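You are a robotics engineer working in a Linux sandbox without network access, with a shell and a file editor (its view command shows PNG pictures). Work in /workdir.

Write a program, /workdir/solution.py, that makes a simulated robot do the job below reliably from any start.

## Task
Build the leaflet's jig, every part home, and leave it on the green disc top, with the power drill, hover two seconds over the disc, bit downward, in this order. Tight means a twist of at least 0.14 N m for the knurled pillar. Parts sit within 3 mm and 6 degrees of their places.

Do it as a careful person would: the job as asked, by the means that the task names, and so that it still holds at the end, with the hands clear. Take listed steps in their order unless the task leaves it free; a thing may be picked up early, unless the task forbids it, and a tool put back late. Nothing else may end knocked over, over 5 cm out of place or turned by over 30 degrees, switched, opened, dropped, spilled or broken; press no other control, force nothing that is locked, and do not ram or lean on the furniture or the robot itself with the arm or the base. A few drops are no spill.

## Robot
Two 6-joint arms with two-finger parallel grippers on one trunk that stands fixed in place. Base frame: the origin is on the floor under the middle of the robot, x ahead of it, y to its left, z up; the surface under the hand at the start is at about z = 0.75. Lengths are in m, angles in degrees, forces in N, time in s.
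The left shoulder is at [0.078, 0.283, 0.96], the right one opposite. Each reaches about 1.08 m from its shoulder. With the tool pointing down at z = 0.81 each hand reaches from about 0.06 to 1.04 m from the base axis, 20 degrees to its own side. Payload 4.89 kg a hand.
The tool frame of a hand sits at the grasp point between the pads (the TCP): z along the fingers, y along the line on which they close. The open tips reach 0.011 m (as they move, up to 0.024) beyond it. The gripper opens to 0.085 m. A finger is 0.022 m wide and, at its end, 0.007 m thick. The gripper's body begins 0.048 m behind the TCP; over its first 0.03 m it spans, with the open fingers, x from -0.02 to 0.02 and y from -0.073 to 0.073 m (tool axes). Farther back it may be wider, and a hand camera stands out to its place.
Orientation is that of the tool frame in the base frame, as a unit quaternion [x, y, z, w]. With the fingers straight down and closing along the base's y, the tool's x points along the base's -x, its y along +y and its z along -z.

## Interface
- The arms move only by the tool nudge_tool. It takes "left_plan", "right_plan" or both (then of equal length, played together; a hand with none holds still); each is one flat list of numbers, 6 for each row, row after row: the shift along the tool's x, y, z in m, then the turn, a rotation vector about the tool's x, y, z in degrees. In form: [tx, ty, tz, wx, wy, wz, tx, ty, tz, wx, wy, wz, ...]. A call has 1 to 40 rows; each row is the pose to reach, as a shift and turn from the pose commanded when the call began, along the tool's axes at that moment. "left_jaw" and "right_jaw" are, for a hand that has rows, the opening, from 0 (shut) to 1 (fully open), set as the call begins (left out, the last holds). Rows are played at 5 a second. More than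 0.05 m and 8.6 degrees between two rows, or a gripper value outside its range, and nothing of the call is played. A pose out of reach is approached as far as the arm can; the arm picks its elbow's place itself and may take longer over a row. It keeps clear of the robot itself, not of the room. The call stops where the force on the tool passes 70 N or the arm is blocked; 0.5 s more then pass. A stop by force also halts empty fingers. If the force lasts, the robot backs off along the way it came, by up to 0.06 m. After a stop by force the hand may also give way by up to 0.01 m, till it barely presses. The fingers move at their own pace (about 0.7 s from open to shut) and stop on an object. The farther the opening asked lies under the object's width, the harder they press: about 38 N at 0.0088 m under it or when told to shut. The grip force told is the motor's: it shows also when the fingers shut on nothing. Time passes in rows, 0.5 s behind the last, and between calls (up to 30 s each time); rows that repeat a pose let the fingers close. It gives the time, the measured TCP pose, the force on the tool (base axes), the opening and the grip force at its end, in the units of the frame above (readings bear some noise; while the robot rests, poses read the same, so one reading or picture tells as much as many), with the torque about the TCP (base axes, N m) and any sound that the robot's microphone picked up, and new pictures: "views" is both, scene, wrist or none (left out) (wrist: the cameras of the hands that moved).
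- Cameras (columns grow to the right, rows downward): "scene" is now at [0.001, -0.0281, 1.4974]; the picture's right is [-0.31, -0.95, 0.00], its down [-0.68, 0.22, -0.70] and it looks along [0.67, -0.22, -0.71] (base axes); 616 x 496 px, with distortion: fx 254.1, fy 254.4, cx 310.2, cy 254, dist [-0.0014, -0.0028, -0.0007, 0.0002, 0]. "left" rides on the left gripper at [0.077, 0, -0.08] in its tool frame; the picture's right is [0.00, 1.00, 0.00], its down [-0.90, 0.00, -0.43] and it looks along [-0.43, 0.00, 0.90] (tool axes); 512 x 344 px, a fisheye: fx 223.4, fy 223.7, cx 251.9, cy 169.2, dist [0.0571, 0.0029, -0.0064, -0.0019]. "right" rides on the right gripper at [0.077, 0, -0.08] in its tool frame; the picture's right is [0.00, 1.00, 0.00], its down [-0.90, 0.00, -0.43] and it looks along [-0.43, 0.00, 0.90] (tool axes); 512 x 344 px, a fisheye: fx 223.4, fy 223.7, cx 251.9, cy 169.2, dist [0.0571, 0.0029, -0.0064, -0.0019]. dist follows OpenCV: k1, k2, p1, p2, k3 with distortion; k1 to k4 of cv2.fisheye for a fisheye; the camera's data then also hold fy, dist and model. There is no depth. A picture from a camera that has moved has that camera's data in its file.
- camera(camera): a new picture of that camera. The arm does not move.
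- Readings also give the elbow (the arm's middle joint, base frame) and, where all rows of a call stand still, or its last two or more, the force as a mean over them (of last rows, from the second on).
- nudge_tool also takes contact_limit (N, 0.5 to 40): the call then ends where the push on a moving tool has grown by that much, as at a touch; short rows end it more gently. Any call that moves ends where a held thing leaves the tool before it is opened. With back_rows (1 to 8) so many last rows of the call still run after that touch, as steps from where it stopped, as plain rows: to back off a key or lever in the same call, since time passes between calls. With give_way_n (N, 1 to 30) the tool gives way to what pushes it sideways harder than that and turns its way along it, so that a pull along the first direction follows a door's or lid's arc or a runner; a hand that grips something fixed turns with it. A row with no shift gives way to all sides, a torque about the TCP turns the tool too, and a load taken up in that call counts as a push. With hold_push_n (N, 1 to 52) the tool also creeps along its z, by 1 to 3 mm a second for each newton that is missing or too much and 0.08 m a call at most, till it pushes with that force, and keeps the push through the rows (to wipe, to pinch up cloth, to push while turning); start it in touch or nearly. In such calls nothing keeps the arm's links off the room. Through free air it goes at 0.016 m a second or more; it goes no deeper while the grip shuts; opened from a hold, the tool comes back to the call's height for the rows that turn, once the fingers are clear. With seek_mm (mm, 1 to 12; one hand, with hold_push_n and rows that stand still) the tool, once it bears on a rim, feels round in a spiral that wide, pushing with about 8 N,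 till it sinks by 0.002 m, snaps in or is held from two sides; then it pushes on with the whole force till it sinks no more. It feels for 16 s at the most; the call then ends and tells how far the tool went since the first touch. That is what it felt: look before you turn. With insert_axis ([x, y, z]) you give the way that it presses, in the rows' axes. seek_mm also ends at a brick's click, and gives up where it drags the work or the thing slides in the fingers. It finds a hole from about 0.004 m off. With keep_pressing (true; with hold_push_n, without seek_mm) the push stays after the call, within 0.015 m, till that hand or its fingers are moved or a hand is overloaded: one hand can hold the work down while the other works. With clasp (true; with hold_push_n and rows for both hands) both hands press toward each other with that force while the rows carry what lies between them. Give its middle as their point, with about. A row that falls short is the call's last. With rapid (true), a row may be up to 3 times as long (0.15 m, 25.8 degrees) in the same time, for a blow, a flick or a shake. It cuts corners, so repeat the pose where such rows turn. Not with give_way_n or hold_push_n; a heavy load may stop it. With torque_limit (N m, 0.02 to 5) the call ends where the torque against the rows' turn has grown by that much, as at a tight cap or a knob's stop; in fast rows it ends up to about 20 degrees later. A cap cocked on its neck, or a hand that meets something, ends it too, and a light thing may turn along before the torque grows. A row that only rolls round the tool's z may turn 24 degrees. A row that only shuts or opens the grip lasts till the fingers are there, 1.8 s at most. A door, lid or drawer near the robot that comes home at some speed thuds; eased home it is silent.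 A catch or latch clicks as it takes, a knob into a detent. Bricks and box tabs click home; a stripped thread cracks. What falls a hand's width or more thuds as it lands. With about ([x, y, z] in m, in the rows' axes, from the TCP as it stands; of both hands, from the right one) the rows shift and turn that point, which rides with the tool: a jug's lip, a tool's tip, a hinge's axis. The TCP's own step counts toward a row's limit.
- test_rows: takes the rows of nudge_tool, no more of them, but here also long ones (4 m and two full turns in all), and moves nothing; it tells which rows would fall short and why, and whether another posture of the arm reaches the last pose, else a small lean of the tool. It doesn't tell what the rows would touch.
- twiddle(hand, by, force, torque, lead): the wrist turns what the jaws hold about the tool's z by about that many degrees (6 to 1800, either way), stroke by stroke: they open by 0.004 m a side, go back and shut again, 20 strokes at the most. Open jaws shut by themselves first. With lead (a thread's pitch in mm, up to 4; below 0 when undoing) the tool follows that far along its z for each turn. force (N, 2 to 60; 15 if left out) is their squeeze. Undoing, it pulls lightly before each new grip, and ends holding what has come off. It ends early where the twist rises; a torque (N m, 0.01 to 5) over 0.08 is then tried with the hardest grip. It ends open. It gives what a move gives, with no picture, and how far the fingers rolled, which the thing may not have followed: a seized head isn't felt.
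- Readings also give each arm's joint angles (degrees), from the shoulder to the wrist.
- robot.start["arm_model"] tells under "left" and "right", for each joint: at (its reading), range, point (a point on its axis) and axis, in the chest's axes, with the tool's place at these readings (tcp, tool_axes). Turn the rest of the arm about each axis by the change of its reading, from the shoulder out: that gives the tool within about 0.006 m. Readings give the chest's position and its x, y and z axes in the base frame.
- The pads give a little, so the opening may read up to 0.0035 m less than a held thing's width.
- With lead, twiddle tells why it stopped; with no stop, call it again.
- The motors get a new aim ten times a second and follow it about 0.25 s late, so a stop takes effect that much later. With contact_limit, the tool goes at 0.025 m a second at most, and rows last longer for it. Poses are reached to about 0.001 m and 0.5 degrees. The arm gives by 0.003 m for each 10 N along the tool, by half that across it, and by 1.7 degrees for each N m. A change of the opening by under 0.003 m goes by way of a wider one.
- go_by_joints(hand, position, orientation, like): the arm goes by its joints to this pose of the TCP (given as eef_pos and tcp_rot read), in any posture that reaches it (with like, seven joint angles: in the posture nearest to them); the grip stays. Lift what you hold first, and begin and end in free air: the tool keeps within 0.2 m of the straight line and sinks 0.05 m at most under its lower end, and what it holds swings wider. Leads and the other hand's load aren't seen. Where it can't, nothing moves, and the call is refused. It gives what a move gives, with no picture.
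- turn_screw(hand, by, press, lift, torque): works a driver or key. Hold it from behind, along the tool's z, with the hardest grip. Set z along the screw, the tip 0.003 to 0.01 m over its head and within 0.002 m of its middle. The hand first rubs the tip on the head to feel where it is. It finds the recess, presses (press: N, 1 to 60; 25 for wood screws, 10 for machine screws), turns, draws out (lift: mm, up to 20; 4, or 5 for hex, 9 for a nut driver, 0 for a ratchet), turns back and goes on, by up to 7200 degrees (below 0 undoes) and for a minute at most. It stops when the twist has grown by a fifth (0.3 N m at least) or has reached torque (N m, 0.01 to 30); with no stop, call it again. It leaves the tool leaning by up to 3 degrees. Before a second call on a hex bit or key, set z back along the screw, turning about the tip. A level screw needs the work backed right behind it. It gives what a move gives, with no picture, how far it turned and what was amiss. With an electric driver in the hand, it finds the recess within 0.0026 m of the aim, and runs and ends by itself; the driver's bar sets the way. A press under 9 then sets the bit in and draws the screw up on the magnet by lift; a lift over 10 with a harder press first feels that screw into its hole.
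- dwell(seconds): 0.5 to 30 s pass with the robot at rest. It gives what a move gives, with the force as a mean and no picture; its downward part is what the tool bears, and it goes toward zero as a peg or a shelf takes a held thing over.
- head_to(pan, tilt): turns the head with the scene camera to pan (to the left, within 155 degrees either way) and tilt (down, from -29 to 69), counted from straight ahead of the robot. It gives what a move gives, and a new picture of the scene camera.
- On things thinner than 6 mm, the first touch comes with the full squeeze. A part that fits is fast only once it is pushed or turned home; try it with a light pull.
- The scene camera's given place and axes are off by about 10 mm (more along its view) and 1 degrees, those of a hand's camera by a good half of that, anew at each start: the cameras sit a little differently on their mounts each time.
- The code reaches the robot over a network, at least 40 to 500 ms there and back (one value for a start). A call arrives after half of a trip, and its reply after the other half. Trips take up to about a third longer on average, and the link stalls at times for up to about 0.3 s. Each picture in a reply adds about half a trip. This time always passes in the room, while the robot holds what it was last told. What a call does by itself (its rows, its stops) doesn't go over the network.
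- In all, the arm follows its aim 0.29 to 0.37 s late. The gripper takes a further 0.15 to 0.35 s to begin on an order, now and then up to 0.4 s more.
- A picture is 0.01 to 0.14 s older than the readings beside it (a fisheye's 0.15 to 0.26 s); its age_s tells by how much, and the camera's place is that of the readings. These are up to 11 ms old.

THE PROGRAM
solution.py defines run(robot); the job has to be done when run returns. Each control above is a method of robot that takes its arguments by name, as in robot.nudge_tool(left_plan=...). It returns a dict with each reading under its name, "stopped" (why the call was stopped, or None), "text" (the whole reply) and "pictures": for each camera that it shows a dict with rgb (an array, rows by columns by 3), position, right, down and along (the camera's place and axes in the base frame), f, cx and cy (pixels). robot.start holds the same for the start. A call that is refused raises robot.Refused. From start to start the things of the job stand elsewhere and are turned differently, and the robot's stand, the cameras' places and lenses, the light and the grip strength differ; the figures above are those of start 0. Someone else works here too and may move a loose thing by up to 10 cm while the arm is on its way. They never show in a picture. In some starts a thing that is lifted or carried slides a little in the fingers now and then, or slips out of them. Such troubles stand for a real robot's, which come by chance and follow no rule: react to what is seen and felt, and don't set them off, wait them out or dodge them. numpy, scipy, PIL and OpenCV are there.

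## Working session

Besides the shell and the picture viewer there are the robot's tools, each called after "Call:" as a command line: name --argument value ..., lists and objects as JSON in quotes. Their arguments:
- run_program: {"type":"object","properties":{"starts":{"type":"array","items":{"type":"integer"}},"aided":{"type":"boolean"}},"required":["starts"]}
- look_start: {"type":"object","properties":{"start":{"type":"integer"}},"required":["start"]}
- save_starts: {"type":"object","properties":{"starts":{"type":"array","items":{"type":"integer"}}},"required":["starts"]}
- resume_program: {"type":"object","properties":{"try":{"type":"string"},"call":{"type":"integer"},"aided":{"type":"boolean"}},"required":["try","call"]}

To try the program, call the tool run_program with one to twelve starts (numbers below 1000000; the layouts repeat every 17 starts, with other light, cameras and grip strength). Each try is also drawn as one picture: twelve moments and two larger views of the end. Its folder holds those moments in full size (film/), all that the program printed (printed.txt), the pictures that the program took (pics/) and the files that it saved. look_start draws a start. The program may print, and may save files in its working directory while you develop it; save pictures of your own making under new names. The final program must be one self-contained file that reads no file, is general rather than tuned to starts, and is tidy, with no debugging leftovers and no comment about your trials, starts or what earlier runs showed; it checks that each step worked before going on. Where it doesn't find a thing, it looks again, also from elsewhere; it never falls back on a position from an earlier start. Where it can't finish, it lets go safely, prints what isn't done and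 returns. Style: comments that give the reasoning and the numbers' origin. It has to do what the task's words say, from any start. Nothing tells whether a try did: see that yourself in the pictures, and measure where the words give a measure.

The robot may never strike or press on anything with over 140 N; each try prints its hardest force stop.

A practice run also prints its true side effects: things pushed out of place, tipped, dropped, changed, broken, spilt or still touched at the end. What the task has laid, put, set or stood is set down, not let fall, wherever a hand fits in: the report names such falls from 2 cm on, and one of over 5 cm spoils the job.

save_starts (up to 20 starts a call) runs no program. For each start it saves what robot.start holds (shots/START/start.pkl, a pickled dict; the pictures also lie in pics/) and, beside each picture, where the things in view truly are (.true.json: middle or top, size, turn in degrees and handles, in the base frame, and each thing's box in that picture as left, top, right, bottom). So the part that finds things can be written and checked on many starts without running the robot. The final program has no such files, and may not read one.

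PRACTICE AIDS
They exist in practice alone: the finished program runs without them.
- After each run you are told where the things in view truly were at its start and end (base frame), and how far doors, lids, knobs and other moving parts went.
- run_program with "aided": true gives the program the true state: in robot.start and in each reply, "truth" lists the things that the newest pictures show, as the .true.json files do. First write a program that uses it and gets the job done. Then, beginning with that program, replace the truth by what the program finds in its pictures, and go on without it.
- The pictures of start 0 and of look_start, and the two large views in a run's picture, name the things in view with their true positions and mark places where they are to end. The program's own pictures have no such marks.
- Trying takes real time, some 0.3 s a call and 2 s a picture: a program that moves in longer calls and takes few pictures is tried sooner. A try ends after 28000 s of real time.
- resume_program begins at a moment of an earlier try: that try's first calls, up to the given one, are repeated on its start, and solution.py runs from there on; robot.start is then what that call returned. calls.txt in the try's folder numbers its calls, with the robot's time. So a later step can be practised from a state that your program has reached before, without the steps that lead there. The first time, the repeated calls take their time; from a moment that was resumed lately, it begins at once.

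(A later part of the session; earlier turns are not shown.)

```bash
cd /workdir && cat src/35_drill.py src/36_jig.py
```

```text
# ---------------------------------------------------------------- ways to hold the drill

CARRY_Z = BOARD_Z + 0.018  # of the drill's foot on its way over table and board: too low for a fall to harm


def head_grip(drill, lean, flip, skew):
    """From above, over the centre of mass, so that the drill hangs upright. Leaning back gains reach.

    The housing narrows toward the chuck, so the drill hangs on the pads' rear edges, 0.011 to 0.018 behind the
    TCP. Beyond a lean of 35 degrees the TCP must stay over the bit's axis, for the gripper's body to clear it.
    """
    point = DRILL_HEAD + (np.interp(lean, (0, 30, 40), (0.012, 0.015, 0.018)), 0, np.interp(lean, (35, 45), (0.003, 0.009)))
    return within(drill, point), tool(drill.yaw + 180 + skew, lean) @ turn("z", flip)


def handle_grip(drill, side, pitch=0):
    """From the side, fingers before and behind the handle: with the bit down, the drill lies on one of them.

    The fingers point 22 degrees down, so that the camera under them clears the board.
    """
    return within(drill, DRILL_HANDLE), turn("z", drill.yaw) @ turn("y", pitch + HANDLE_SLANT) @ tool(-90 * side, 68)


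def carrying(start, end, style):
    """Goals that carry the drill upright from over one pose to over another."""
    return [head_grip(Pose(at(start.place + (end.place - start.place) * t, CARRY_Z),
                           start.yaw + wrap(end.yaw - start.yaw) * t), *style) for t in np.linspace(0, 1, 4)]


def plan_hover(arm, drill):
    """The clearest way from the standing drill to the hover: (clearance, side, goals from the grip on).

    On the way the drill only yaws and pitches: leant sideways, it could slide out past the fingertips.
    """
    best = (-1.0, None, None)
    for side in (1, -1):
        grip = handle_grip(drill, side)
        gap = arm.gap([backed(grip, 0.07), grip], OPENING, ("drill",))
        if gap <= 0:
            continue
        load = held(balls_of(drill, DRILL_SHAPE), *grip)
        clear = at(grip[0] + 0.06 * heading(bearing(arm.root - grip[0])), DISC_Z + 0.16)
        for off in (0, -25, 25):  # the fingers point about along the arm
            yaw = bearing(arm.room.disc - arm.root) + off + side * 112
            over = arm.room.disc + UP * 0.13 + turn("z", yaw) @ turn("y", 90) @ (DRILL_HANDLE - DRILL_TIP)
            way = [raised(grip, 0.03)]
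            way += [(clear + (over - clear) * t, handle_grip(Pose(clear, drill.yaw + wrap(yaw - drill.yaw) * t), side, 90 * t)[1])
                    for t in np.linspace(0, 1, 4)]
            way.append(raised(way[-1], -0.08))  # the tip is then 0.05 over the disc's middle
            least = min(gap, arm.gap(way, HANDLE_DEPTH, ("drill", "board", "table"), load))
            if least > best[0] + 0.005:
                best = (least, side, way)
    return best


def plan_carry(arms, start, end):
    """An arm and a head grip that can take the drill from one pose to another, or None.

    With the camera toward the chuck the hand can lean by 30 degrees; turned round (flip), by 45.
    """
    styles = [(lean, 0, 0) for lean in range(0, 31, 5)]
    styles += [(lean, 180, skew) for skew in (0, 6, -6) for lean in (35, 40, 45)]
    for style, arm in itertools.product(styles, arms):
        grips = [head_grip(pose, *style) for pose in (start, end)]
        if all(arm.gap([raised(backed(grip, 0.03), 0.05), grip], OPENING, ("drill",)) > 0.012 for grip in grips):
            load = held(balls_of(start, DRILL_SHAPE), *grips[0])
            if arm.gap(carrying(start, end, style), HEAD_WIDTH, ("drill", "board", "table"), load) > 0.012:
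                return arm, style
    return None


def plan_stand(left, right, drill, board):
    """Where on the board to stand the drill, so that the right hand has room to take it by the handle."""
    stands = []
    for x, y, off in itertools.product((-0.045, 0.0), (-0.055, 0.0, 0.055), (0, -15, 15, -30)):
        middle = within(board, (x, y, 0))
        for side in (1, -1):
            yaw = bearing(middle - right.root) - 8 + off + 90 * side
            stand = Pose(middle - heading(yaw) * DRILL_SHAPE[0][0][0], yaw)
            grip = handle_grip(stand, side)
            gap = min(right.gap([grip], OPENING, ("drill", "board", "table")), right.room.gap(balls_of(stand, DRILL_SHAPE), ("drill", "board", "table")))
            stands.append((min(gap, 0.03) - 1e-4 * abs(wrap(yaw - drill.yaw)), gap, stand))
    for _, gap, stand in sorted(stands, key=lambda s: -s[0]):
        if gap > 0.012 and plan_hover(right, stand)[0] > 0.012 and plan_carry((left, right), drill, stand):
            return stand
    return None


# ---------------------------------------------------------------- ways to hold the jig's parts

STROKE = 165  # degrees a stroke: within the last joint's range, and the camera stays off the drill's side
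SPARE = 0.016  # the fingers open this much wider than a plate


def grip_height(part):
    """Of the TCP over the part's foot: the tips end 0.002 over the gripped step's lower edge."""
    return part.steps[1][0] + 0.002 + TIPS


def plan_part_grip(arm, part, lie, skip):
    """The clearest grip from above on a standing part, and the opening for it; or None."""
    place = lie.middle + UP * (grip_height(part) - part.middle)
    for opening in (0.046, 0.034):
        def gap(yaw):
            return min(arm.gap([(place + UP * 0.05, tool(yaw)), (place, tool(yaw))], opening, skip), 0.015)
        yaw = max((0, -30, 30, -60, 60, -90, 90), key=gap)
        if gap(yaw) > 0.002:
            return (place, tool(yaw)), opening
    return None


def fingertip_way(arm, point, yaw, lean, flip, width, name):
    """A fingertip grip and the upright hand over it, or False if there is no room.

    The tips end 0.004 past the point, so at any lean they stay within 0.012 under it.
    """
    def goal(point, lean):
        axes = tool(yaw, lean) @ turn("z", flip)
        return point - axes[:, 2] * (TIPS - 0.004), axes

    grip = goal(point, lean)
    upright = goal(at(point, BOARD_Z + 0.06), 0)
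    ways = [grip], [backed(grip, 0.05), grip, raised(grip, 0.04), upright]
    return all(arm.gap(way, width + 0.013, (name,), slack=0.006) > 0.008 for way in ways) and (grip, upright)


def plan_righting(arm, part, lie, name, spots):
    """How to stand a fallen part on one of the spots: (way at the grip, way at the spot, opening), or None.

    The hand leans toward the part's foot to take it and the other way to set it down, by about half of the tilt
    each time. Where that can't be done at once, the part is first laid on its side, across the arm's line.
    """
    tilt, width = tilt_of(lie.axis), 2 * part.steps[1][2]
    yaws = [bearing(-lie.axis)] if tilt < 172 else range(0, 360, 45)
    point = lie.middle + UP * max(0.0125 - extent(part, lie.axis), 0)
    # (point, width, yaw, lean, flip, the same lean at the spot, the point's height there, the yaws there)
    options = [(point, width, yaw, (tilt - end) / 2 + off, flip, (end - tilt) / 2 + off, height, ends)
               for end, height, ends in ((0, part.middle, range(0, 360, 30)), (90, 0.0125, (60, -60)))
               for off, flip, yaw in itertools.product((0, 10, -10, 20, -20, 30, -30, 45, -45), (180, 0), yaws)]
    # With no room beside its flanks, it is taken by its ends or askew; the fingers then turn it as they shut.
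    for yaw in yaws[0] + np.array([0, 20, -20, 45, -45, 70, -70]):
        ahead, behind = (extent(part, lie.axis, heading(yaw) * side) for side in (1, -1))
        between = point + heading(yaw) * (ahead - behind) / 2 - UP * 0.004
        options += [(between, ahead + behind, yaw + 90, 0, flip, 0, 0.009, (150, 30)) for flip in (0, 180)]
    for point, width, yaw, lean, flip, end_lean, height, ends in options:
        take = max(abs(lean), abs(end_lean)) < 66 and fingertip_way(arm, point, yaw, lean, flip, width, name)
        for spot, end_yaw in itertools.product(spots, sorted(ends, key=lambda y: abs(wrap(y - yaw)))) if take else ():
            put = fingertip_way(arm, spot + UP * height, end_yaw, end_lean, flip, width, name)
            if put:
                return take, put, width + 0.013
    return None


def plate_grip(plate, pose, yaw, lean=0):
    """Across the plate's middle, the tips 0.002 over its support."""
    c, s, _ = heading(lean)
    return pose.place + UP * (0.002 - plate.thick + finger_reach(plate.width) * c + 0.011 * s), tool(yaw, lean)


def plan_plate_grip(arm, plate, pose, leans=(0,)):
    """The most upright clear grip as (yaw, lean), or None."""
    skip = (plate.name, "board", "disc" if pose.place[2] > DISC_Z else "table")
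    for lean, yaw in itertools.product(leans, (arm.handy(pose.yaw), arm.handy(pose.yaw) + 180)):
        grip = plate_grip(plate, pose, yaw, lean)
        if arm.gap([backed(grip, 0.04), grip, raised(grip, 0.035)], plate.width + SPARE, skip, slack=0.008) > 0.01:
            return yaw, lean
    return None


def turning_over(pose, yaw):
    """Goals that turn the bridge end over end where it lies, from the grip to the last.

    Held 0.014 from one end, it is swung 20 degrees past upright. Then the other end bears on the board, and it
    pivots between the pads as the hand comes down on an arc round that end.
    """
    def goal(along, height, lean):
        axes = tool(yaw, lean)
        point = pose.place + heading(yaw) * along + UP * (height - BRIDGE.thick)
        return point - axes[:, 2] * (finger_reach(BRIDGE.width) - 0.004), axes

    half, lever = BRIDGE.length / 2, BRIDGE.length - 0.014
    swing = [goal(np.interp(a, (0, 110), (half - lever, lever * heading(70)[0] - half)), 0.013 + lever * heading(a)[1], 50 - a)
             for a in range(0, 111, 10)]
    return swing + [goal(lever * heading(a)[0] - half, 0.005 + lever * heading(a)[1], min(10 - a, 0)) for a in range(70, -1, -7)]


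def plan_strokes(arm, hole):
    """The clearest range for the wrist's strokes over a hole: (clearance, the yaw at which they begin).

    A loose pillar doesn't count: the one nearest to the base is taken first.
    """
    def gap(yaw):
        goals = [(hole + UP * z, tool(yaw - STROKE * t)) for z, t in ((0.06, 0), (0.03, 0), (0.03, 0.5), (0.03, 1))]
        return min(arm.gap(goals, 0.036, ("base", "bridge", "board", "pillar 1", "pillar 2")), 0.03)
    return max(((gap(yaw), yaw) for yaw in (30, 45, 15, 60, 0, 75, 90)), key=lambda pair: pair[0])


def hole_of(plate, pose, index):
    return within(pose, (plate.holes[index][0], 0, 0))


def jig_shape(fitted, bridged):
    """Of the base with all that is on it."""
    pieces = [(PLATE_SHAPE[BASE], 0, 0)] + [(PLATE_SHAPE[BRIDGE], 0, BRIDGE_UP)] * bridged
    pieces += [(PART_SHAPE[part], BASE.holes[index][0], BRIDGE_UP * (part is BUSH) + part.middle - part.steps[0][1])
               for part, index in fitted]
    return [(np.add(middle, (x, 0, z)), half, rounding) for shape, x, z in pieces for middle, half, rounding in shape]


def plan_site(arm, base, board):
    """Where to build: where the base lies, unless the drill's bit hangs in the wrist's way there."""
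    def gap(pose):
        return min(plan_strokes(arm, hole_of(BASE, pose, index))[0] for index in (0, 3))

    if gap(base) > 0.018:
        return base
    yaw = base.yaw + wrap(board.yaw + 90 - base.yaw, 180)
    sites = [Pose(within(board, (x, y, BASE.thick)), yaw) for x in (0.075, 0.063, -0.06) for y in (0, 0.015, 0.03, 0.045, 0.06)]
    sites = [s for s in sites if arm.room.gap(balls_of(s, PLATE_SHAPE[BASE]), ("base", "board", "table")) > 0.018]
    return max([base] + sites, key=lambda s: min(gap(s), 0.025))


def plan_handover(left, right, board):
    """A pose on the board where the left hand can set the jig down and the right hand can take it, or None."""
    for lean, (x, y) in itertools.product((0, 10, 20), ((-0.04, -0.05), (-0.04, 0.0), (0.0, -0.05), (-0.04, 0.05))):
        place = within(board, (x, y, BASE.thick))
        pose = Pose(place, bearing(place - right.root) - 8)
        if plan_plate_grip(left, BASE, pose) and plan_plate_grip(right, BASE, pose, (lean,)):
            return pose
    return None
```

```bash
cd /workdir && sed -n 1,340p src/40_job.py
```

```text
# ---------------------------------------------------------------- the job

TRIES = 8  # of each step


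class Job:
    def __init__(self, robot):
        self.robot, self.room = robot, Room()
        self.left, self.right = Hand(robot, "left", self.room), Hand(robot, "right", self.room)
        self.board = self.drill = self.drill_home = None
        self.plates = {}  # plate: pose
        self.fitted = set()  # (part, hole) for what has been let go in its hole
        self.bridged = False
        self.top_face = None  # the bridge's mottling as it lay at first, its yaw counted like the base's
        self.fallen = set()  # the names of the things that have slipped
        self.unsure = False  # about where the loose parts are
        self.hindered = False  # in the last try to grip a plate

    def attempt(self, step, *args):
        """Every step begins with empty hands and a look, so after a mishap it can begin again."""
        for _ in range(TRIES):
            try:
                step(*args)
                return True
            except Trouble as why:
                print(f"{step.__name__.replace('_', ' ')}: {why}")
                self.recover()
        return False

    def recover(self):
        self.unsure = True
        for hand in (self.left, self.right):
            for _ in range(3):
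                try:
                    hand.withdraw()
                    break
                except Trouble as why:
                    print(f"drawing back: {why}")
            if hand.lost:
                self.note_fall(*hand.lost)
                hand.lost = None

    def note_fall(self, name, place):
        """What fell is sought under the place where the hand lost it."""
        self.fallen.add(name)
        place = at(place, self.floor(place))
        if name == "drill":
            self.note_drill(Pose(place, self.drill.yaw))
        for plate in (plate for plate in (BASE, BRIDGE) if plate.name == name):
            self.note(plate, Pose(place + UP * plate.thick, self.plates[plate].yaw))

    def park(self, hand):
        goal = np.array([0.42, 0.52 * hand.outward, 1.2]), DOWN
        if np.linalg.norm(goal[0] - hand.place) > 0.05:
            hand.travel(goal)

    def floor(self, place):
        if apart(place, self.room.disc) < DISC_RADIUS:
            return DISC_Z
        return BOARD_Z if covers(self.board, BOARD_SIZE, place) else TABLE_Z

    def supports(self, points):
        """The heights on which small parts would lie at the points: the table's, the board's or a plate's."""
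        heights = [covers(pose, (plate.length, plate.width), points) * pose.place[2] for plate, pose in self.plates.items()]
        return np.max(heights + [np.where(covers(self.board, BOARD_SIZE, points), BOARD_Z, TABLE_Z)], 0)

    def note(self, plate, pose):
        """Once the bridge is on, the two plates' poses go together."""
        poses = {plate: pose}
        if self.bridged:
            base = pose.place - UP * BRIDGE_UP * (plate is BRIDGE)
            poses = {BASE: Pose(base, pose.yaw), BRIDGE: Pose(base + UP * BRIDGE_UP, pose.yaw)}
            self.room.things.pop("bridge", None)
        self.plates.update(poses)
        plate = BASE if self.bridged else plate
        self.room.things[plate.name] = self.plates[plate], jig_shape(self.fitted, self.bridged) if plate is BASE else PLATE_SHAPE[plate]

    def note_drill(self, pose):
        self.drill = pose
        self.room.things["drill"] = pose, DRILL_SHAPE

    def note_part(self, part, name, middle):
        self.room.things[name] = Pose(middle, 0), PART_SHAPE[part]

    def note_fitted(self, part, index, fitted=True):
        (self.fitted.add if fitted else self.fitted.discard)((part, index))
        self.note(BASE, self.plates[BASE])

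    # ------------------------------------------------------------ finding things

    def survey(self):
        # Till the drill is found, the hands stay above its height everywhere over the table.
        self.room.things = {"unseen": (Pose(np.array([0.9, 0.0, TABLE_Z]), 0), (((0, 0, 0), (0.5, 1.0, 0.25), 0),))}
        self.plates = {}
        first = [View(picture) for picture in self.robot.start["pictures"].values()]
        self.find_disc(first)
        near = self.find_plates(first)
        self.park(self.right)
        # The loose parts lie before the board and beside it; the drill stands behind it, toward the disc.
        views = self.overview(near + (-0.11, 0, 0), 0.37)
        views += filter(None, [self.left.look_at(near + (0.19, -0.18, 0.12), (0.36, 0.42, 0.5), (yaw,), (20, 35), sight=25)
                               for yaw in (-10, -50)])
        self.calibrate(self.left, views)
        self.locate_board(near, views)
        self.balance(self.left, views)
        self.note_drill(spot_drill(views, TABLE_Z) or self.search_drill(self.left, near + (0.19, -0.18, -0.03), -25))
        del self.room.things["unseen"]
        self.note_loose(views[:3])
        # Near pictures with the wrist rolled either way tell the camera's shift from its tilt.
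        views += filter(None, [self.left.look_at(self.plates[BRIDGE].place, (0.17, 0.21, 0.27, 0.36), yaws, (0,), (0.0, 0.05))
                               for yaws in ((-85, -60), (45, 25))])
        self.calibrate(self.left, views)
        self.top_face = mottling(self.locate(self.left, BRIDGE), self.plates[BRIDGE])
        self.park(self.left)
        views = list(filter(None, [self.right.look_at(near, (0.2, 0.24, 0.3, 0.36, 0.44), bearing(near - self.right.root) + offs,
                                                      (0, 15, 30, 40)) for offs in np.array([(-60, -35, -20), (60, 35, 20)])]))
        self.park(self.right)
        self.calibrate(self.right, views, known=True)
        self.balance(self.right, views)

    def overview(self, middle, distance):
        return list(filter(None, [self.left.look_at(middle + (0, y, 0), distance + np.array([0, 0.05, 0.12]), (0, -30))
                                  for y in (0.08, -0.08, -0.22)]))

    def find_disc(self, first):
        for target in (spot_disc(first)[0], (0.7, -0.45, DISC_Z), (0.7, -0.15, DISC_Z), (0.55, -0.7, DISC_Z)):
            views = [self.right.look_at(np.array(target), (0.34, 0.42, 0.5), (yaw,), sight=25) for yaw in (-20, 20)]
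            if all(views):
                middle, share = spot_disc(views)
                if share > 0.2:
                    self.room.disc = middle
                    return
        raise Trouble("the disc is not in sight")

    def find_plates(self, first):
        """A rough place between the two plates, from the first pictures or else from a sweep of the left hand."""
        sweep = (self.left.look_at(np.array([x, y, BOARD_Z]), (0.42, 0.5), (0,))
                 for x, y in ((0.7, 0.25), (0.7, 0.0), (0.6, 0.5), (0.9, 0.2)))
        for view in filter(None, itertools.chain(first, sweep)):
            poses = [spot_plate(view, plate, BOARD_Z + plate.thick) for plate in (BASE, BRIDGE)]
            if all(poses) and apart(poses[0].place, poses[1].place) < 0.2:
                return (poses[0].place + poses[1].place) / 2
        raise Trouble("the jig's plates are not in sight")

    def calibrate(self, hand, views, known=False):
        """Finds how the hand's camera really sits: only then do the plates' edges agree in all its pictures."""
        poses = self.plates or {plate: next(filter(None, (spot_plate(v, plate, BOARD_Z + plate.thick) for v in views)), None)
                                for plate in (BASE, BRIDGE)}
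        if not (views and all(poses.values())):
            raise Trouble("the jig's plates are not in sight")
        poses, mount, share = fit_plates(views, poses, hand.mount, known)
        if share < 0.25:
            raise Trouble(f"the {hand.side} camera's pictures of the plates don't agree")
        hand.mount = mount
        yaw = -90
        for plate, pose in poses.items():
            yaw += wrap(pose.yaw - yaw, 180)
            self.note(plate, Pose(pose.place, yaw))

    def locate_board(self, near, views=()):
        """The board lies loose, so it is sought anew before anything is stood on it."""
        views = list(views)
        for yaw in (0, -45, 30, -80):
            if yaw or not views:
                views += filter(None, [self.left.look_at(near, (0.33, 0.4, 0.48), (yaw,))])
            board = views and spot_board(views, near)
            if board:
                self.board = board
                self.room.things["board"] = board, BOARD_SHAPE
                return
        raise Trouble("the board is not in sight")

    def balance(self, hand, views):
        hand.balance = white_balance(views[1 % len(views)], self.board)
        for view in views:
            view.balance = hand.balance

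    def loose(self, part):
        """The names of the loose parts of a kind, the nearest to the base first."""
        names = [name for name in self.room.things if name.startswith(part.name)]
        return sorted(names, key=lambda name: apart(self.room.things[name][0].place, self.plates[BASE].place))

    def forget(self, part):
        for name in self.loose(part):
            del self.room.things[name]

    def note_loose(self, views, ruled_out=()):
        """Notes the likeliest places of the parts that are still to be fitted."""
        known = np.vstack([balls_of(self.drill, DRILL_SHAPE)] + [(*self.hole(*fit) + UP * 0.008, 0.013) for fit in self.fitted])
        grid = level_grid(self.board.place + (-0.05, -0.04, 0), (0.3, 0.4), 0, 0.0015)
        grid[..., 2] = self.supports(grid) + PILLAR.middle
        for part in (PILLAR, BUSH):
            self.forget(part)
            found = [place for place in spot_parts(views, part, grid, known) if all(apart(place, other) > 0.025 for other in ruled_out)]
            for n, place in enumerate(found[:2 - sum(fit[0] is part for fit in self.fitted)]):
                self.note_part(part, f"{part.name} {n + 1}", place)
        self.unsure = False

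    def find_part(self, part):
        """The name and lie of a loose part. After a mishap, and where none is found, the hand looks round."""
        ruled_out = []
        sweeps = [(-0.08, 0.37), (-0.18, 0.29), (0.02, 0.29), (-0.12, 0.25), (0.12, 0.37)]  # (x from the board, height)
        for sweep in sweeps if self.unsure else [None] + sweeps:
            views = sweep and self.overview(self.board.place + (sweep[0], 0, 0), sweep[1])
            if views and sweep is sweeps[0]:
                self.locate_board(self.board.place, views)
            for _ in range(2 if views else 1):
                if views:
                    self.note_loose(views, ruled_out)
                for name in self.loose(part)[:1]:
                    near = self.room.things.pop(name)[0].place
                    lie = self.inspect(part, near)
                    if lie:
                        self.note_part(part, name, lie.middle)
                        return name, lie
                    ruled_out.append(near)
        raise Trouble(f"no {part.name} is in sight")

    def inspect(self, part, near):
        """Two near looks, from straight above and aslant, tell how a part lies there, if one does."""
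        views = [self.left.look_at(near, (0.17, 0.22, 0.3), yaws, (0,), sight=sight)
                 for yaws, sight in (((0, -45, 45), 0), ((-45, 0, 45, -90), 30))]
        if not all(views):
            return None
        floors = set(self.supports(near + np.array([0.02 * heading(yaw) for yaw in range(0, 360, 45)])))
        lie, scores = fit_part(views, part, resting(part, near, floors), 0.018)
        if np.mean(scores) < 0.14 or min(scores) < 0.08 or any(apart(lie.middle, self.hole(*fit)) < 0.01 for fit in self.fitted):
            return None
        return lie

    def hole(self, part, index):
        plate = BASE if part is PILLAR else BRIDGE
        return hole_of(plate, self.plates[plate], index)

    def locate(self, hand, plate):
        """Looks at a plate from near by; if it isn't there, from farther off and other sides. Returns the near view."""
        for distances, off in (((0.17, 0.21, 0.27, 0.36), 0), ((0.3, 0.38, 0.45), 40), ((0.38, 0.45), -30)):
            for _ in range(2):  # a plate that is found elsewhere gets another look
                guess = self.plates[plate]
                yaws = np.add((hand.handy(guess.yaw), -45 * hand.outward, 0), off)
                view = hand.look_at(guess.place, distances, yaws, sides=(0.0, 0.06, -0.06))
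                pose = view and match_plate(view, plate, guess, self.floor)
                if not pose:
                    break
                self.note(plate, pose)
                if apart(pose.place, guess.place) < 0.03 and off == 0:
                    return view
                distances, off = (0.17, 0.21, 0.27, 0.36), 0
        raise Trouble(f"the {plate.name} is not in sight")

    def confirm(self, hand, plate):
        """A last picture from just over a plate, as someone may have moved it meanwhile."""
        pose = match_plate(hand.look(), plate, self.plates[plate], self.floor, 0.1)
        if pose is None or apart(pose.place, self.plates[plate].place) > 0.004:
            raise Trouble(f"the {plate.name} is no longer where it was")

    def search_drill(self, hand, near, facing):
        """Pictures from both sides of the bit show both marks; more are taken till they do."""
        views = []
        for off, distances in ((22, (0.3, 0.36, 0.44)), (-22, (0.3, 0.36, 0.44)), (-50, (0.33, 0.42, 0.5)),
                               (45, (0.33, 0.42, 0.5)), (0, (0.45, 0.55)), (-80, (0.4, 0.5))):
            views += filter(None, [hand.look_at(near + UP * 0.16, distances, (facing + off,), (20, 35), sight=25)])
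            for floor in (TABLE_Z, BOARD_Z):
                pose = spot_drill(views, floor)
                if pose and self.floor(pose.place) == floor:
                    return pose
        raise Trouble("the drill is not in sight")

    # ------------------------------------------------------------ taking things

    def take_part(self, part):
        """Grips a loose part from above. One that has fallen over is first stood up."""
        hand = self.left
        name, lie = self.find_part(part)
        for _ in range(4):
            if tilt_of(lie.axis) < 9:
                plan = plan_part_grip(hand, part, lie, (name, "board" if self.floor(lie.middle) == BOARD_Z else "table"))
                if plan is None:
                    raise Trouble(f"there is no room to grip the {name}")
                self.approach_part(part, name, lie, *plan)
                hand.grasp(plan[0], name, 2 * part.steps[1][2], 3)
                return
            lie = self.inspect(part, self.stand_up(part, name, lie))
            if lie is None:
                break
            self.note_part(part, name, lie.middle)
        raise Trouble(f"the {name} does not stand")

    def approach_part(self, part, name, lie, grip, opening):
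        hand = self.left
        hand.travel(backed(grip, 0.05), opening)
        if PartSight(hand.look(), part).scores(lie, CUBE * 0.0005).max() < 0.08:
            raise Trouble(f"the {name} is no longer where it was")
        hand.go(backed(grip, 0.03), step=0.02)

    def stand_up(self, part, name, lie):
        """Returns where the part was set down: on the board's free front strip, between its holes, if there is room."""
        hand = self.left
        spots = [within(self.board, (x, y, 0)) for x in (-0.08, -0.05) for y in (-0.065, 0, 0.065)]
        spots += [at(within(self.board, (-0.17, y, 0)), TABLE_Z) for y in (-0.07, 0, 0.07)]
        spots = [spot for spot in spots if self.room.gap(np.array([[*spot, 0]]), (name, "board", "table")) > 0.03]
        plan = plan_righting(hand, part, lie, name, spots)
        if plan is None:
            raise Trouble(f"there is no room to take the fallen {name}")
        (grip, over_grip), (goal, over_goal), opening = plan
        self.approach_part(part, name, lie, grip, opening)
        hand.grasp(grip, name, 0.03, 3, doubt=0.018)  # any grip on it will do
        hand.carry_low(over_grip, over_goal, goal)
        hand.set_down(goal, 0.008)
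        middle = hand.place + hand.axes[:, 2] * (TIPS - 0.004)
        hand.go(backed(hand.now, 0.05), step=0.02)
        return middle

    def take_plate(self, hand, plate, leans=(0,)):
        """Grips a plate across its middle. Returns the hand's yaw and lean."""
        if self.hindered and not self.bridged:
            self.draw_bridge_away()
        self.hindered = True
        top = BRIDGE if self.bridged else plate  # the bridge hides most of the base
        view = self.locate(hand, top)
        if plate is BRIDGE and not self.right_way_up(view):
            self.turn_bridge_over()
            if not self.right_way_up(self.locate(hand, BRIDGE)):
                raise Trouble("the bridge lies upside down")
        pose = self.plates[plate]
        style = plan_plate_grip(hand, plate, pose, leans)
        if style is None:
            raise Trouble(f"there is no room to grip the {plate.name}")
        grip = plate_grip(plate, pose, *style)
        hand.travel(backed(grip, 0.05), plate.width + SPARE)
        self.confirm(hand, top)
        hand.go(backed(grip, 0.03), step=0.02)
        hand.grasp(grip, plate.name, plate.width, 6 if self.bridged else 3)
        self.hindered = False
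        return style

    def right_way_up(self, view):
        """Bushes don't click into the bridge's underside, and a fall may have turned it over, or end for end.
```

```bash
cd /workdir && sed -n 340,700p src/40_job.py
```

```text
        """Bushes don't click into the bridge's underside, and a fall may have turned it over, or end for end.

        Two pictures of one face agree by 0.6 and more, of different faces by 0.3 at most.
        """
        place, yaw = self.plates[BRIDGE]
        pattern = mottling(view, self.plates[BRIDGE])
        same, ends_changed = pattern @ self.top_face, pattern[::-1] @ self.top_face
        if ends_changed > max(same, 0.45):
            self.note(BRIDGE, Pose(place, yaw + 180))
        return max(same, ends_changed) > 0.45 or "bridge" not in self.fallen

    def turn_bridge_over(self):
        hand, pose = self.left, self.plates[BRIDGE]
        ways = (turning_over(pose, hand.handy(pose.yaw) + flip) for flip in (0, 180))
        way = next((way for way in ways if hand.gap([backed(way[0], 0.05)] + way, BRIDGE.width + SPARE,
                                                    ("bridge", "board", "table"), slack=0.008) > 0.008), None)
        if way is None:
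            raise Trouble("there is no room to turn the bridge over")
        hand.travel(backed(way[0], 0.05), BRIDGE.width + SPARE)
        hand.grasp(way[0], "bridge", BRIDGE.width, 4)
        if hand.go(*way[1:-1], step=0.01, swing=4.0, contact_limit=15):
            raise Trouble("the bridge does not pivot")
        hand.set_down(way[-1], 0.012)
        self.note(BRIDGE, pose)
        hand.go(raised(hand.now, 0.05), step=0.02)

    def draw_bridge_away(self):
        """If the bridge lies close to the base or leans on it, shut fingertips draw it to 0.085 from the base's line."""
        hand, base, near = self.left, self.plates[BASE], self.plates[BRIDGE].place
        view = hand.look_at(near, (0.24, 0.3), (0, -45, 45), (0,), sight=0)
        patches = view and rectangles([view], "bridge", level_grid(near, (0.2, 0.2), base.place[2], 0.002))
        if not patches:
            return
        middle, yaw, _, _ = max(patches, key=lambda patch: patch[2] * patch[3])
        aside = (middle - base.place) @ heading(base.yaw + 90)
        if abs(aside) < 0.075:
            shift = heading(base.yaw + 90) * (np.copysign(0.085, aside) - aside)
            hand.travel((middle + UP * (TIPS + 0.055), tool(hand.handy(yaw))), 0.0)
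            if hand.feel(-UP * 0.065, 4):
                hand.go((hand.place + shift, hand.axes), step=0.002, hold_push_n=6)
                self.note(BRIDGE, Pose(at(middle + shift, self.floor(middle + shift) + BRIDGE.thick), yaw))
            hand.go(raised(hand.now, 0.06), step=0.02)

    def move_base(self, hand, end, leans=(0,)):
        """Carries the base, with all that is on it, to a pose."""
        yaw, lean = self.take_plate(hand, BASE, leans)
        goal = plate_grip(BASE, end, hand.handy(end.yaw), lean)
        if end.place[2] > DISC_Z:
            hand.go(raised(hand.now, 0.025), step=0.015)
            hand.travel(raised(goal, 0.02), swing=6.0)
        else:
            hand.carry_low(goal)
        hand.set_down(goal, 0.012)
        self.note(BASE, Pose(end.place, self.plates[BASE].yaw + hand.handy(end.yaw) - yaw))
        hand.go(backed(hand.now, 0.05), step=0.02)

    # ------------------------------------------------------------ building the jig

    def enter(self, goal, depth, push):
        """Lowers what the hand holds into the jig, from over the goal, which has it on the rim."""
        hand = self.left
        goal = hand.placing(goal)
        hand.go((at(goal[0], hand.aim[0][2]), goal[1]), step=0.015)
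        if not hand.feel(goal[0] - UP * (depth + 0.005) - hand.aim[0], 4):
            raise Trouble(f"the {hand.thing} met nothing")
        rim = max(goal[0][2], hand.place[2])  # what has slid in the fingers touches sooner
        if rim - hand.place[2] < 0.003:
            hand.rest(rows=4, hold_push_n=push, seek_mm=4)
            hand.check()
        if rim - hand.place[2] < 0.003:
            raise Trouble(f"the {hand.thing} did not go in")

    def over_seat(self, part, index, axes, push=0):
        """Feels with shut fingertips how far a part stands over its seat, and may press it. None: it isn't there."""
        hand = self.left
        seated = self.hole(part, index) + UP * (part.steps[-1][1] - part.steps[0][1] + TIPS)
        hand.travel((seated + UP * 0.018, axes), 0.0)
        touched = hand.feel(-UP * 0.024, 4)
        if touched and push:
            hand.rest(rows=5, hold_push_n=push)
        height = hand.place[2] - seated[2]
        hand.go(raised(hand.now, 0.03), step=0.015)
        return height if touched else None

    def in_hole(self, part, index, axes):
        """Whether a part that was let go in its hole earlier is still in it."""
        if (part, index) in self.fitted:
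            height = self.over_seat(part, index, axes)
            self.note_fitted(part, index, height is not None and height < part.steps[0][1] - 0.003)
        return (part, index) in self.fitted

    def fit_pillar(self, index):
        hand = self.left
        for plate in (BRIDGE, BASE):
            self.locate(hand, plate)
        site = plan_site(hand, self.plates[BASE], self.board)
        if site is not self.plates[BASE]:
            self.move_base(hand, site)
            self.locate(hand, BASE)
        hole = self.hole(PILLAR, index)
        gap, yaw = plan_strokes(hand, hole)
        if gap < 0.005:
            raise Trouble("the wrist has no room to turn the pillar")
        # The pillar is brought with the camera over the base, for the last look.
        outward = bearing(hole - self.plates[BASE].place)
        seeing = min(np.arange(yaw, yaw - STROKE, -15), key=lambda y: max(abs(wrap(y - outward)), 60))
        on_rim = hole + UP * grip_height(PILLAR), tool(seeing)
        # The tips then stay 0.0035 over the base, and the pads cover the knurl from the thread's start to its seat.
        grip = on_rim[0] + UP * (0.0015 - PILLAR.steps[0][1]), tool(yaw)
        if self.in_hole(PILLAR, index, grip[1]):
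            hand.travel(raised(grip, 0.05), 0.04)
            hand.feel(-UP * 0.05, 6)
            grip = hand.now
        else:
            self.take_part(PILLAR)
            hand.carry_low(on_rim)
            self.confirm(hand, BASE)
            self.enter(on_rim, THREAD_DEPTH, 6)
            hand.let_go(0.037)
            self.note_fitted(PILLAR, index)
            grip = at(hand.place, grip[0][2]), grip[1]  # the hole has guided the hand to its true place
            hand.go(raised(grip, 0.002), step=0.01)
        try:
            self.screw(grip)
        finally:
            hand.rest(0.04)
            hand.go(raised(hand.now, 0.045), step=0.02)
        height = self.over_seat(PILLAR, index, grip[1])
        if height is None or height > 0.001:
            raise Trouble("the pillar is not down on the base")

    def stroke(self, by, opening, shift, per_row=24, **options):
        """Sets the fingers, shifts along the tool, then rolls the wrist. Tells whether the twist ended it."""
        n = int(np.ceil(abs(by) / per_row))
        rows = [(0, 0, 0, 0, 0, 0)] * 2 + [(0, 0, shift, 0, 0, by * i / n) for i in range(n + 1)]
        stopped = self.left.play(rows, opening, **options)
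        if stopped and "torque" not in stopped:
            raise Trouble(f"the left hand was stopped: {stopped}")
        return bool(stopped)

    def screw(self, grip):
        """Runs the pillar down, then tightens it. Pressing on it keeps the loose base from turning along.

        The thread takes four turns. The arm gives 0.3 mm a newton, so 0.0015 presses with 5 N.
        """
        hand = self.left
        for _ in range(14):
            hand.go(grip, swing=8.5)
            seated = self.stroke(STROKE, 0.0, 0.0015, torque_limit=0.1)
            if not hand.holds(2 * PILLAR.steps[1][2]):
                raise Trouble("the pillar is not between the fingers")
            if not seated:
                self.stroke(-STROKE, 0.036, -0.0015)
                continue
            hand.rest(0.036)
            hand.go(grip, swing=8.5)
            self.stroke(30, 0.0, 0.003, 2.5, torque_limit=0.2)
            # 0.14 N m is asked for. One reading is good to 0.03, so four are taken while the twist is kept up.
            twists = []
            for shift in (0.001, 0, 0, 0):
                hand.play([(0, 0, shift, 0, 0, 1)])
                twists.append(hand.twist)
            if np.mean(twists) > 0.17:
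                return
            hand.rest(0.036)
        raise Trouble("the pillar does not come tight")

    def bridge_is_on(self):
        """At any other height than its own in the jig, less than half of the bridge's outline would fit."""
        hand, base = self.left, self.plates[BASE]
        view = hand.look_at(base.place, (0.2, 0.24, 0.3), (hand.handy(base.yaw), -45, 0))
        pose = view and match_plate(view, BRIDGE, Pose(base.place + UP * BRIDGE_UP, base.yaw), self.floor, 0.55)
        if pose:
            self.bridged = True
            self.note(BRIDGE, pose)
        return self.bridged

    def fit_bridge(self):
        hand = self.left
        self.forget(PILLAR)
        if self.unsure and self.bridge_is_on():
            return
        self.locate(hand, BASE)
        yaw, _ = self.take_plate(hand, BRIDGE)
        base = self.plates[BASE]
        goal = plate_grip(BRIDGE, Pose(base.place + UP * BRIDGE_UP, base.yaw), yaw + base.yaw - self.plates[BRIDGE].yaw)
        # The bridge would hide the base from above, so the last look is from beside it, on the side that it comes from.
        beside = 0.08 * heading(base.yaw + 90)
        hand.carry_low((goal[0] + beside * np.sign(beside @ (hand.place - base.place)), goal[1]))
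        self.confirm(hand, BASE)
        hand.carry_low(goal)
        pins = PILLAR.steps[2][1] - PILLAR.steps[2][0]
        self.enter(raised(goal, pins), pins, 8)
        hand.rest(rows=5, hold_push_n=10)
        if abs(hand.place[2] - hand.placing(goal)[0][2]) > 0.0025:
            raise Trouble("the bridge does not go down over the pins")
        hand.let_go(BRIDGE.width + SPARE)
        self.note(BRIDGE, Pose(at(base.place, self.floor(base.place) + BRIDGE.thick), base.yaw))
        hand.go(raised(hand.now, 0.045), step=0.02)
        if not self.bridge_is_on():
            raise Trouble("the bridge is not on the pillars")

    def fit_bush(self, index):
        hand = self.left
        self.locate(hand, BRIDGE)
        on_rim = self.hole(BUSH, index) + UP * grip_height(BUSH), tool(hand.handy(self.plates[BRIDGE].yaw))
        if not self.in_hole(BUSH, index, on_rim[1]):
            hand.heard = ""
            self.take_part(BUSH)
            hand.carry_low(on_rim)
            self.confirm(hand, BRIDGE)
            self.enter(on_rim, BUSH.steps[0][1], 8)
            hand.rest(rows=5, hold_push_n=14)
            # The fingers open before the hand rises: even a light pull unclicks the bush.
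            hand.let_go(0.036)
            self.note_fitted(BUSH, index)
            hand.go(raised(hand.now, 0.035), step=0.02)
        height = self.over_seat(BUSH, index, on_rim[1], push=18)
        if height is None or height > 0.001 or "snap" not in hand.heard:
            raise Trouble("the bush did not click in")

    # ------------------------------------------------------------ to the disc

    def jig_to_disc(self):
        hand, disc, leans = self.right, self.room.disc, (0, 10, 20)
        self.forget(BUSH)
        if not plan_plate_grip(hand, BASE, self.plates[BASE], leans):
            self.park(hand)
            self.locate_board(self.board.place)
            middle = plan_handover(self.left, hand, self.board)
            if middle is None:
                raise Trouble("there is no place for the jig that both hands reach")
            self.move_base(self.left, middle)
        self.park(self.left)
        # 0.085 to the right of the middle, the jig is well on the top and 0.05 clear of the hovering bit.
        along = bearing(disc - hand.root)
        self.move_base(hand, Pose(disc + 0.085 * heading(along - 90) + UP * BASE.thick, along), leans)
        self.locate(hand, BRIDGE)

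    # ------------------------------------------------------------ the drill

    def locate_drill(self, hand):
        self.park(self.right if hand is self.left else self.left)
        self.note_drill(self.search_drill(hand, self.drill.place, self.drill.yaw + 180))

    def take_drill(self, hand, grip, before, width, mark, lifted):
        hand.travel(before, OPENING)
        if not shows_mark(hand.look(), within(self.drill, mark)):
            raise Trouble("the drill is no longer where it was")
        hand.go((grip[0] + (before[0] - grip[0]) * 0.5, grip[1]), step=0.02)
        hand.grasp(grip, "drill", width, 22, doubt=0.01)  # set down with more than its weight, its foot comes flat
        hand.go(lifted, step=0.006)
        hand.rest()
        hand.check()
        if hand.force[2] > -12:  # it weighs 17 N
            raise Trouble("the drill stayed behind")

    def leave_drill(self, hand, away):
        """Draws the open hand away. If the drill hangs on a finger, the hand goes lower and tries again."""
        place = hand.place
        for lower in (0.005, 0.01, 0.015):
            if hand.force[2] > -6 and not hand.go((hand.aim[0] + away, hand.aim[1]), step=0.02, contact_limit=6):
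                return
            hand.go((place - UP * lower, hand.axes), step=0.005)
            hand.rest()
        raise Trouble("the fingers don't come free of the drill")

    def carry_drill(self, end):
        plan = plan_carry((self.left, self.right), self.drill, end)
        if plan:
            self.locate_drill(plan[0])
            plan = plan_carry(plan[:1], self.drill, end)
        if plan is None:
            raise Trouble("the drill is out of reach")
        hand, style = plan
        start, grip, way = self.drill, head_grip(self.drill, *style), carrying(self.drill, end, style)
        self.take_drill(hand, grip, raised(backed(grip, 0.03), 0.05), HEAD_WIDTH, DRILL_MARKS[0], way[0])
        self.drill_home = self.drill_home or start
        hand.go(*way[1:], step=0.02, swing=4.0)
        hand.set_down(head_grip(end, *style), 0.018)
        self.note_drill(end)
        self.leave_drill(hand, UP * 0.05 - hand.axes[:, 2] * 0.03)

    def hover_drill(self):
        hand = self.right
        if plan_hover(hand, self.drill)[0] < 0.008:
            self.park(hand)
            self.locate_board(self.board.place)
            stand = plan_stand(self.left, hand, self.drill, self.board)
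            if stand is None:
                raise Trouble("there is no place for the drill that the right hand reaches")
            self.carry_drill(stand)
        self.locate_drill(self.left)
        self.park(self.left)
        gap, side, way = plan_hover(hand, self.drill)
        if gap < 0.008:
            raise Trouble("the right hand has no room to take the drill")
        grip = handle_grip(self.drill, side)
        self.take_drill(hand, grip, backed(grip, 0.08), HANDLE_DEPTH, DRILL_TRIGGER, way[0])
        hand.go(*way[1:-1], step=0.03, swing=5.0)
        hand.go(way[-1], step=0.015)
        hand.read(self.robot.dwell(seconds=3))
        hand.check()
        hand.put_back(0.015)
        self.leave_drill(hand, -hand.axes[:, 2] * 0.08)

    def return_drill(self):
        if self.drill_home:
            self.carry_drill(self.drill_home)

    def clear_hands(self):
        self.park(self.left)
        self.park(self.right)


def run(robot):
    job = Job(robot)
    steps = [(job.survey,), (job.fit_pillar, 0), (job.fit_pillar, 3), (job.fit_bridge,), (job.fit_bush, 1),
             (job.fit_bush, 2), (job.jig_to_disc,), (job.hover_drill,)]
    while steps and job.attempt(*steps[0]):
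        steps.pop(0)
    steps += [(step,) for step in (job.return_drill, job.clear_hands) if not job.attempt(step)]
    if steps:
        print("Not done:", ", ".join(step[0].__name__.replace("_", " ") for step in steps))
```

```bash
cd /workdir && cat dev/x_flip.py dev/q10.py dev/wrap.py dev/ed.py dev/state.py; cat dev/ev.sh dev/lg.sh
```

```text
# test: turn the bridge over after the survey, so that fit_bridge has to notice and turn it back
_survey = Job.survey
def survey(self):
    _survey(self); self.locate(self.left, BRIDGE); self.turn_bridge_over(); self.fallen.add('bridge')
    self.right_way_up(self.locate(self.left, BRIDGE))
Job.survey = survey
Job.jig_to_disc = Job.hover_drill = lambda self: None
Job.fit_bush = (lambda f: lambda self, i: f(self, i) if i == 1 else None)(Job.fit_bush)
exec(open('/workdir/dev/state.py').read())
for run in ('022_start14','022_start13','022_start16','021_start5','021_start38'):
    J=state(run,3); h=J.left; p=J.plates[BRIDGE]
    for flip in (0,180):
        way=turning_over(p,h.handy(p.yaw)+flip)
        print(run,flip,round(h.gap([backed(way[0],0.05)]+way,0.056,('bridge','board','table'),slack=0.008),4),round(h.gap([backed(way[0],0.05)]+way[:-1],0.056,('bridge',),slack=0.008),4),[round(h.posture(*g)[0]) for g in way[::4]], h.way_to(backed(way[0],0.05),0.056) is not None)


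# ==== development logging (not part of the final program)
import pickle as _pickle, sys as _sys, time as _time, traceback as _tb
_SHARES = []
_LOG, _VIEWS, _TRUTH, _ERR = [], [], {}, []
def _r(v, n=4): return np.round(np.asarray(v, float), n).tolist()
def _who():
    names = [f.name for f in _tb.extract_stack() if f.name not in ('<module>', '<listcomp>', '<genexpr>', 'run', '_run', 'attempt', '_who', '_log') and not f.name.startswith('_')]
    return '/'.join(names[-5:])
def _log(s): _LOG.append(s)
def _truth(o):
    for t in o.get('truth') or []:
        if 'centre' not in t or 'tilt' not in t or 'disc' in t['name']: continue
        seen = _TRUTH.setdefault(t['name'], [])
        key = (*t['centre'], t['yaw'] if 'jig' in t['name'] or 'power' in t['name'] else 0, t['tilt'])
        if key not in seen[-3:]:
            seen.append(key); _log(f"        TRUE {t['name']} {t['centre']} yaw {t['yaw']} tilt {t['tilt']}")
_play, _look = Hand.play, Hand.look
def _play2(self, rows, opening=None, **k):
    meant = self.aim[0] + self.aim[1] @ rows[-1][:3]
    out = _play(self, rows, opening, **k); o = self.reply
    if not out and 'hold_push_n' not in k: _ERR.append((np.linalg.norm(rows[-1][:3]), *(self.place - meant)))
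    known = ('time_s', 'left_', 'right_', 'chest', 'head pan', 'left joints', 'right joints', 'truth')
    extra = [l[:200] for l in o['text'].split('\n') if l and not l.startswith(known)]
    tilt = np.degrees(np.arccos(np.clip(-self.axes[2, 2], -1, 1)))
    _log(f"{o['time_s']:.1f} {self.side[0]} {_who()} n={len(rows)} {'' if opening is None else round(opening,3)}{k or ''} p={_r(self.place)} yaw={bearing(self.axes[:,1])-90:.1f} lean={tilt:.1f} F={_r(self.force,1)} T={o[self.side+'_ft_torque']} w={self.width} g={o[self.side+'_grasp_force']} {extra or ''}")
    return out
def _look2(self):
    o = self.robot.camera(camera=self.side)
    _VIEWS.append(dict(who=_who(), side=self.side, pic=o['pictures'][self.side], mount=self.mount, balance=self.balance, width=self.width, place=self.place, axes=self.axes, truth=o.get('truth'), time=o.get('time_s')))
    _log(f"      view {len(_VIEWS)-1} {_who()}"); _truth(o)
    return View(o['pictures'][self.side], self.mount, self.balance, self.width)
Hand.play, Hand.look = _play2, _look2
def _spy(name, show):
    f = globals()[name]
    def _g(*a, **k):
        out = f(*a, **k)
        if name == 'fit_plates' and len(a) < 3: _SHARES.append(round(float(out[2]), 2)); return out
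        _log(f"      {name} {show(out)} {_SHARES or ''}"); _SHARES.clear(); return out
    globals()[name] = _g
_pose = lambda p: p and f"{_r(p.place)} {p.yaw:.1f}"
_spy('fit_plates', lambda o: f"{[(p.name, _pose(q)) for p, q in o[0].items()]} {_r(o[1]) or ''} share {o[2]:.2f}")
_spy('fit_part', lambda o: f"{_r(o[0].middle)} tilt {tilt_of(o[0].axis):.0f} az {bearing(o[0].axis):.0f} {_r(o[1], 2)}")
_spy('match_plate', _pose); _spy('shows_mark', str)
_spy('spot_drill', _pose); _spy('spot_board', _pose)
_spy('spot_disc', lambda o: f"{_r(o[0])} {o[1]:.2f}")
_spy('spot_parts', lambda o: [_r(p[:2], 3) for p in o[:4]])
_scores = PartSight.scores
def _scores2(self, lie, shifts):
    out = _scores(self, lie, shifts)
    who = _sys._getframe(1).f_code.co_name
    if who in ('approach_part', 'height_over_seat'): _log(f"      score {who} {out.max():.2f}")
    return out
PartSight.scores = _scores2
_over_seat = Job.over_seat
def _over_seat2(self, *a, **k):
    out = _over_seat(self, *a, **k); _log(f"      over_seat {out if out is None else round(out * 1000, 2)}"); return out
Job.over_seat = _over_seat2
_rwu = Job.right_way_up
def _rwu2(self, view):
    p = mottling(view, self.plates[BRIDGE]); _log(f"      face {p @ self.top_face:.2f} {p[::-1] @ self.top_face:.2f}"); return _rwu(self, view)
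Job.right_way_up = _rwu2
_attempt = Job.attempt
def _attempt2(self, step, *a):
    t = max(self.left.reply['time_s'], self.right.reply['time_s'])
    _log(f"==== {step.__name__} {a} t={t}")
    _STATES.append((step.__name__, repr(a), t, _CALLS[0], repr(_plain({k: v for k, v in vars(self).items() if k not in ('robot', 'left', 'right', 'room')})), repr(_plain(vars(self.room))),
        [repr(_plain({k: v for k, v in vars(h).items() if k not in ('robot', 'room', 'reply')})) for h in (self.left, self.right)]))
    return _attempt(self, step, *a)
_STATES, _CALLS = [], [0]
class _Code(str):
    def __repr__(self): return str(self)
def _plain(v):
    for n in ('BASE', 'BRIDGE', 'PILLAR', 'BUSH'):
        if v is globals()[n]: return _Code(n)
    if isinstance(v, np.ndarray): return _Code(f"np.array({v.tolist()}).reshape({v.shape})")
    if isinstance(v, np.generic): return v.item()
    if hasattr(v, '_fields'): return _Code(f"{type(v).__name__}(*{[_plain(x) for x in v]!r})")
    if isinstance(v, dict): return {_plain(k): _plain(x) for k, x in v.items()}
    if isinstance(v, (list, tuple, set)): return type(v)(_plain(x) for x in v)
    return v
class _Counting:
    def __init__(self, robot): self._r = robot
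    def __getattr__(self, n):
        f = getattr(self._r, n)
        if n in ('start', 'Refused'): return f
        def g(**k):
            _CALLS[0] += 1; o = f(**k)
            if n == 'dwell':
                for c in ('scene', 'right'):
                    q = self._r.camera(camera=c)
                    for t in q.get('truth') or []:
                        if 'drill' in t['name'] and 'bush' not in t['name']: _log(f"        HOVER {t['name']} {t.get('centre')} yaw {t.get('yaw')} tilt {t.get('tilt')}")
            return o
        return g
Job.attempt = _attempt2
_print = print
def print(*a):
    _print(*a); _log('!!!! ' + ' '.join(map(str, a)))
_run = run
def run(robot):
    try: _run(_Counting(robot))
    finally:
        np.save('err.npy', np.array(_ERR)); open('log.txt', 'w').write('\n'.join(_LOG) + '\n'); _pickle.dump(_VIEWS, open('views.pkl', 'wb')); _pickle.dump(_STATES, open('states.pkl', 'wb'))
def sub(path, old, new, count=1):
    s=open(path).read(); assert s.count(old)>=1,(path,old[:60]); open(path,'w').write(s.replace(old,new,count))
def between(path, a, b, new):
    s=open(path).read(); i=s.index(a); j=s.index(b,i) if b else len(s); open(path,'w').write(s[:i]+new+s[j:])
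exec(open('/workdir/dev/vw.py').read().split("if __name__")[0])
exec(compile(open('/workdir/src/40_job.py').read(),'40_job','exec'))
def state(run,i):
    d=sorted(glob.glob(f"/workdir/runs/{run}*"))[0]; S=pickle.load(open(d+'/states.pkl','rb'))
    name,a,t,calls,job,room,hands=S[i]
    J=Job.__new__(Job); J.room=Room(); vars(J.room).update(eval(room)); vars(J).update(eval(job))
    for side,h in zip(('left','right'),hands):
        H=Hand.__new__(Hand); vars(H).update(eval(h)); H.room=J.room; setattr(J,side,H)
    return J
#!/bin/bash
# ev.sh RUN PATTERN BEFORE AFTER [nth]: log lines round a message
f=$(ls -d /workdir/runs/$1*|sort|head -1)/log.txt
n=$(grep -n -- "$2" $f | sed -n "${5:-1}p" | cut -d: -f1)
sed -n "$((n>$3?n-$3:1)),$((n+$4))p" $f | sed -E 's#[a-z_]+/([a-z_]+/[a-z_]+ n=)#\1#; s#[a-z_]+/([a-z_]+/[a-z_]+ n=)#\1#; s#[a-z_]+/([a-z_]+/[a-z_]+ n=)#\1#; s/, /,/g; s/contact_limit/cl/; s/torque_limit/tl/; s/hold_push_n/push/; s/^ +//; s/(view [0-9]+) .*/\1/; s/stopped in row/row/; s/ \((left|right) hand\)//; s/the force on the tool changed by as much as was asked.*/touch/; s/; the commanded.*//' | cut -c1-${W:-190}
#!/bin/bash
# lg.sh RUN FROM_PATTERN N : compact view of a log
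f=$(ls -d /workdir/runs/$1*|sort|head -1)/log.txt
awk -v p="$2" 'index($0,p){s=1} s' $f | sed -E 's#[a-z_]+/([a-z_]+/[a-z_]+ n=)#\1#; s#[a-z_]+/([a-z_]+/[a-z_]+ n=)#\1#; s#[a-z_]+/([a-z_]+/[a-z_]+ n=)#\1#; s/, /,/g; s/contact_limit/cl/; s/torque_limit/tl/; s/hold_push_n/push/' | grep -v '^      view' | head -${3:-40} | cut -c1-${4:-230}
```

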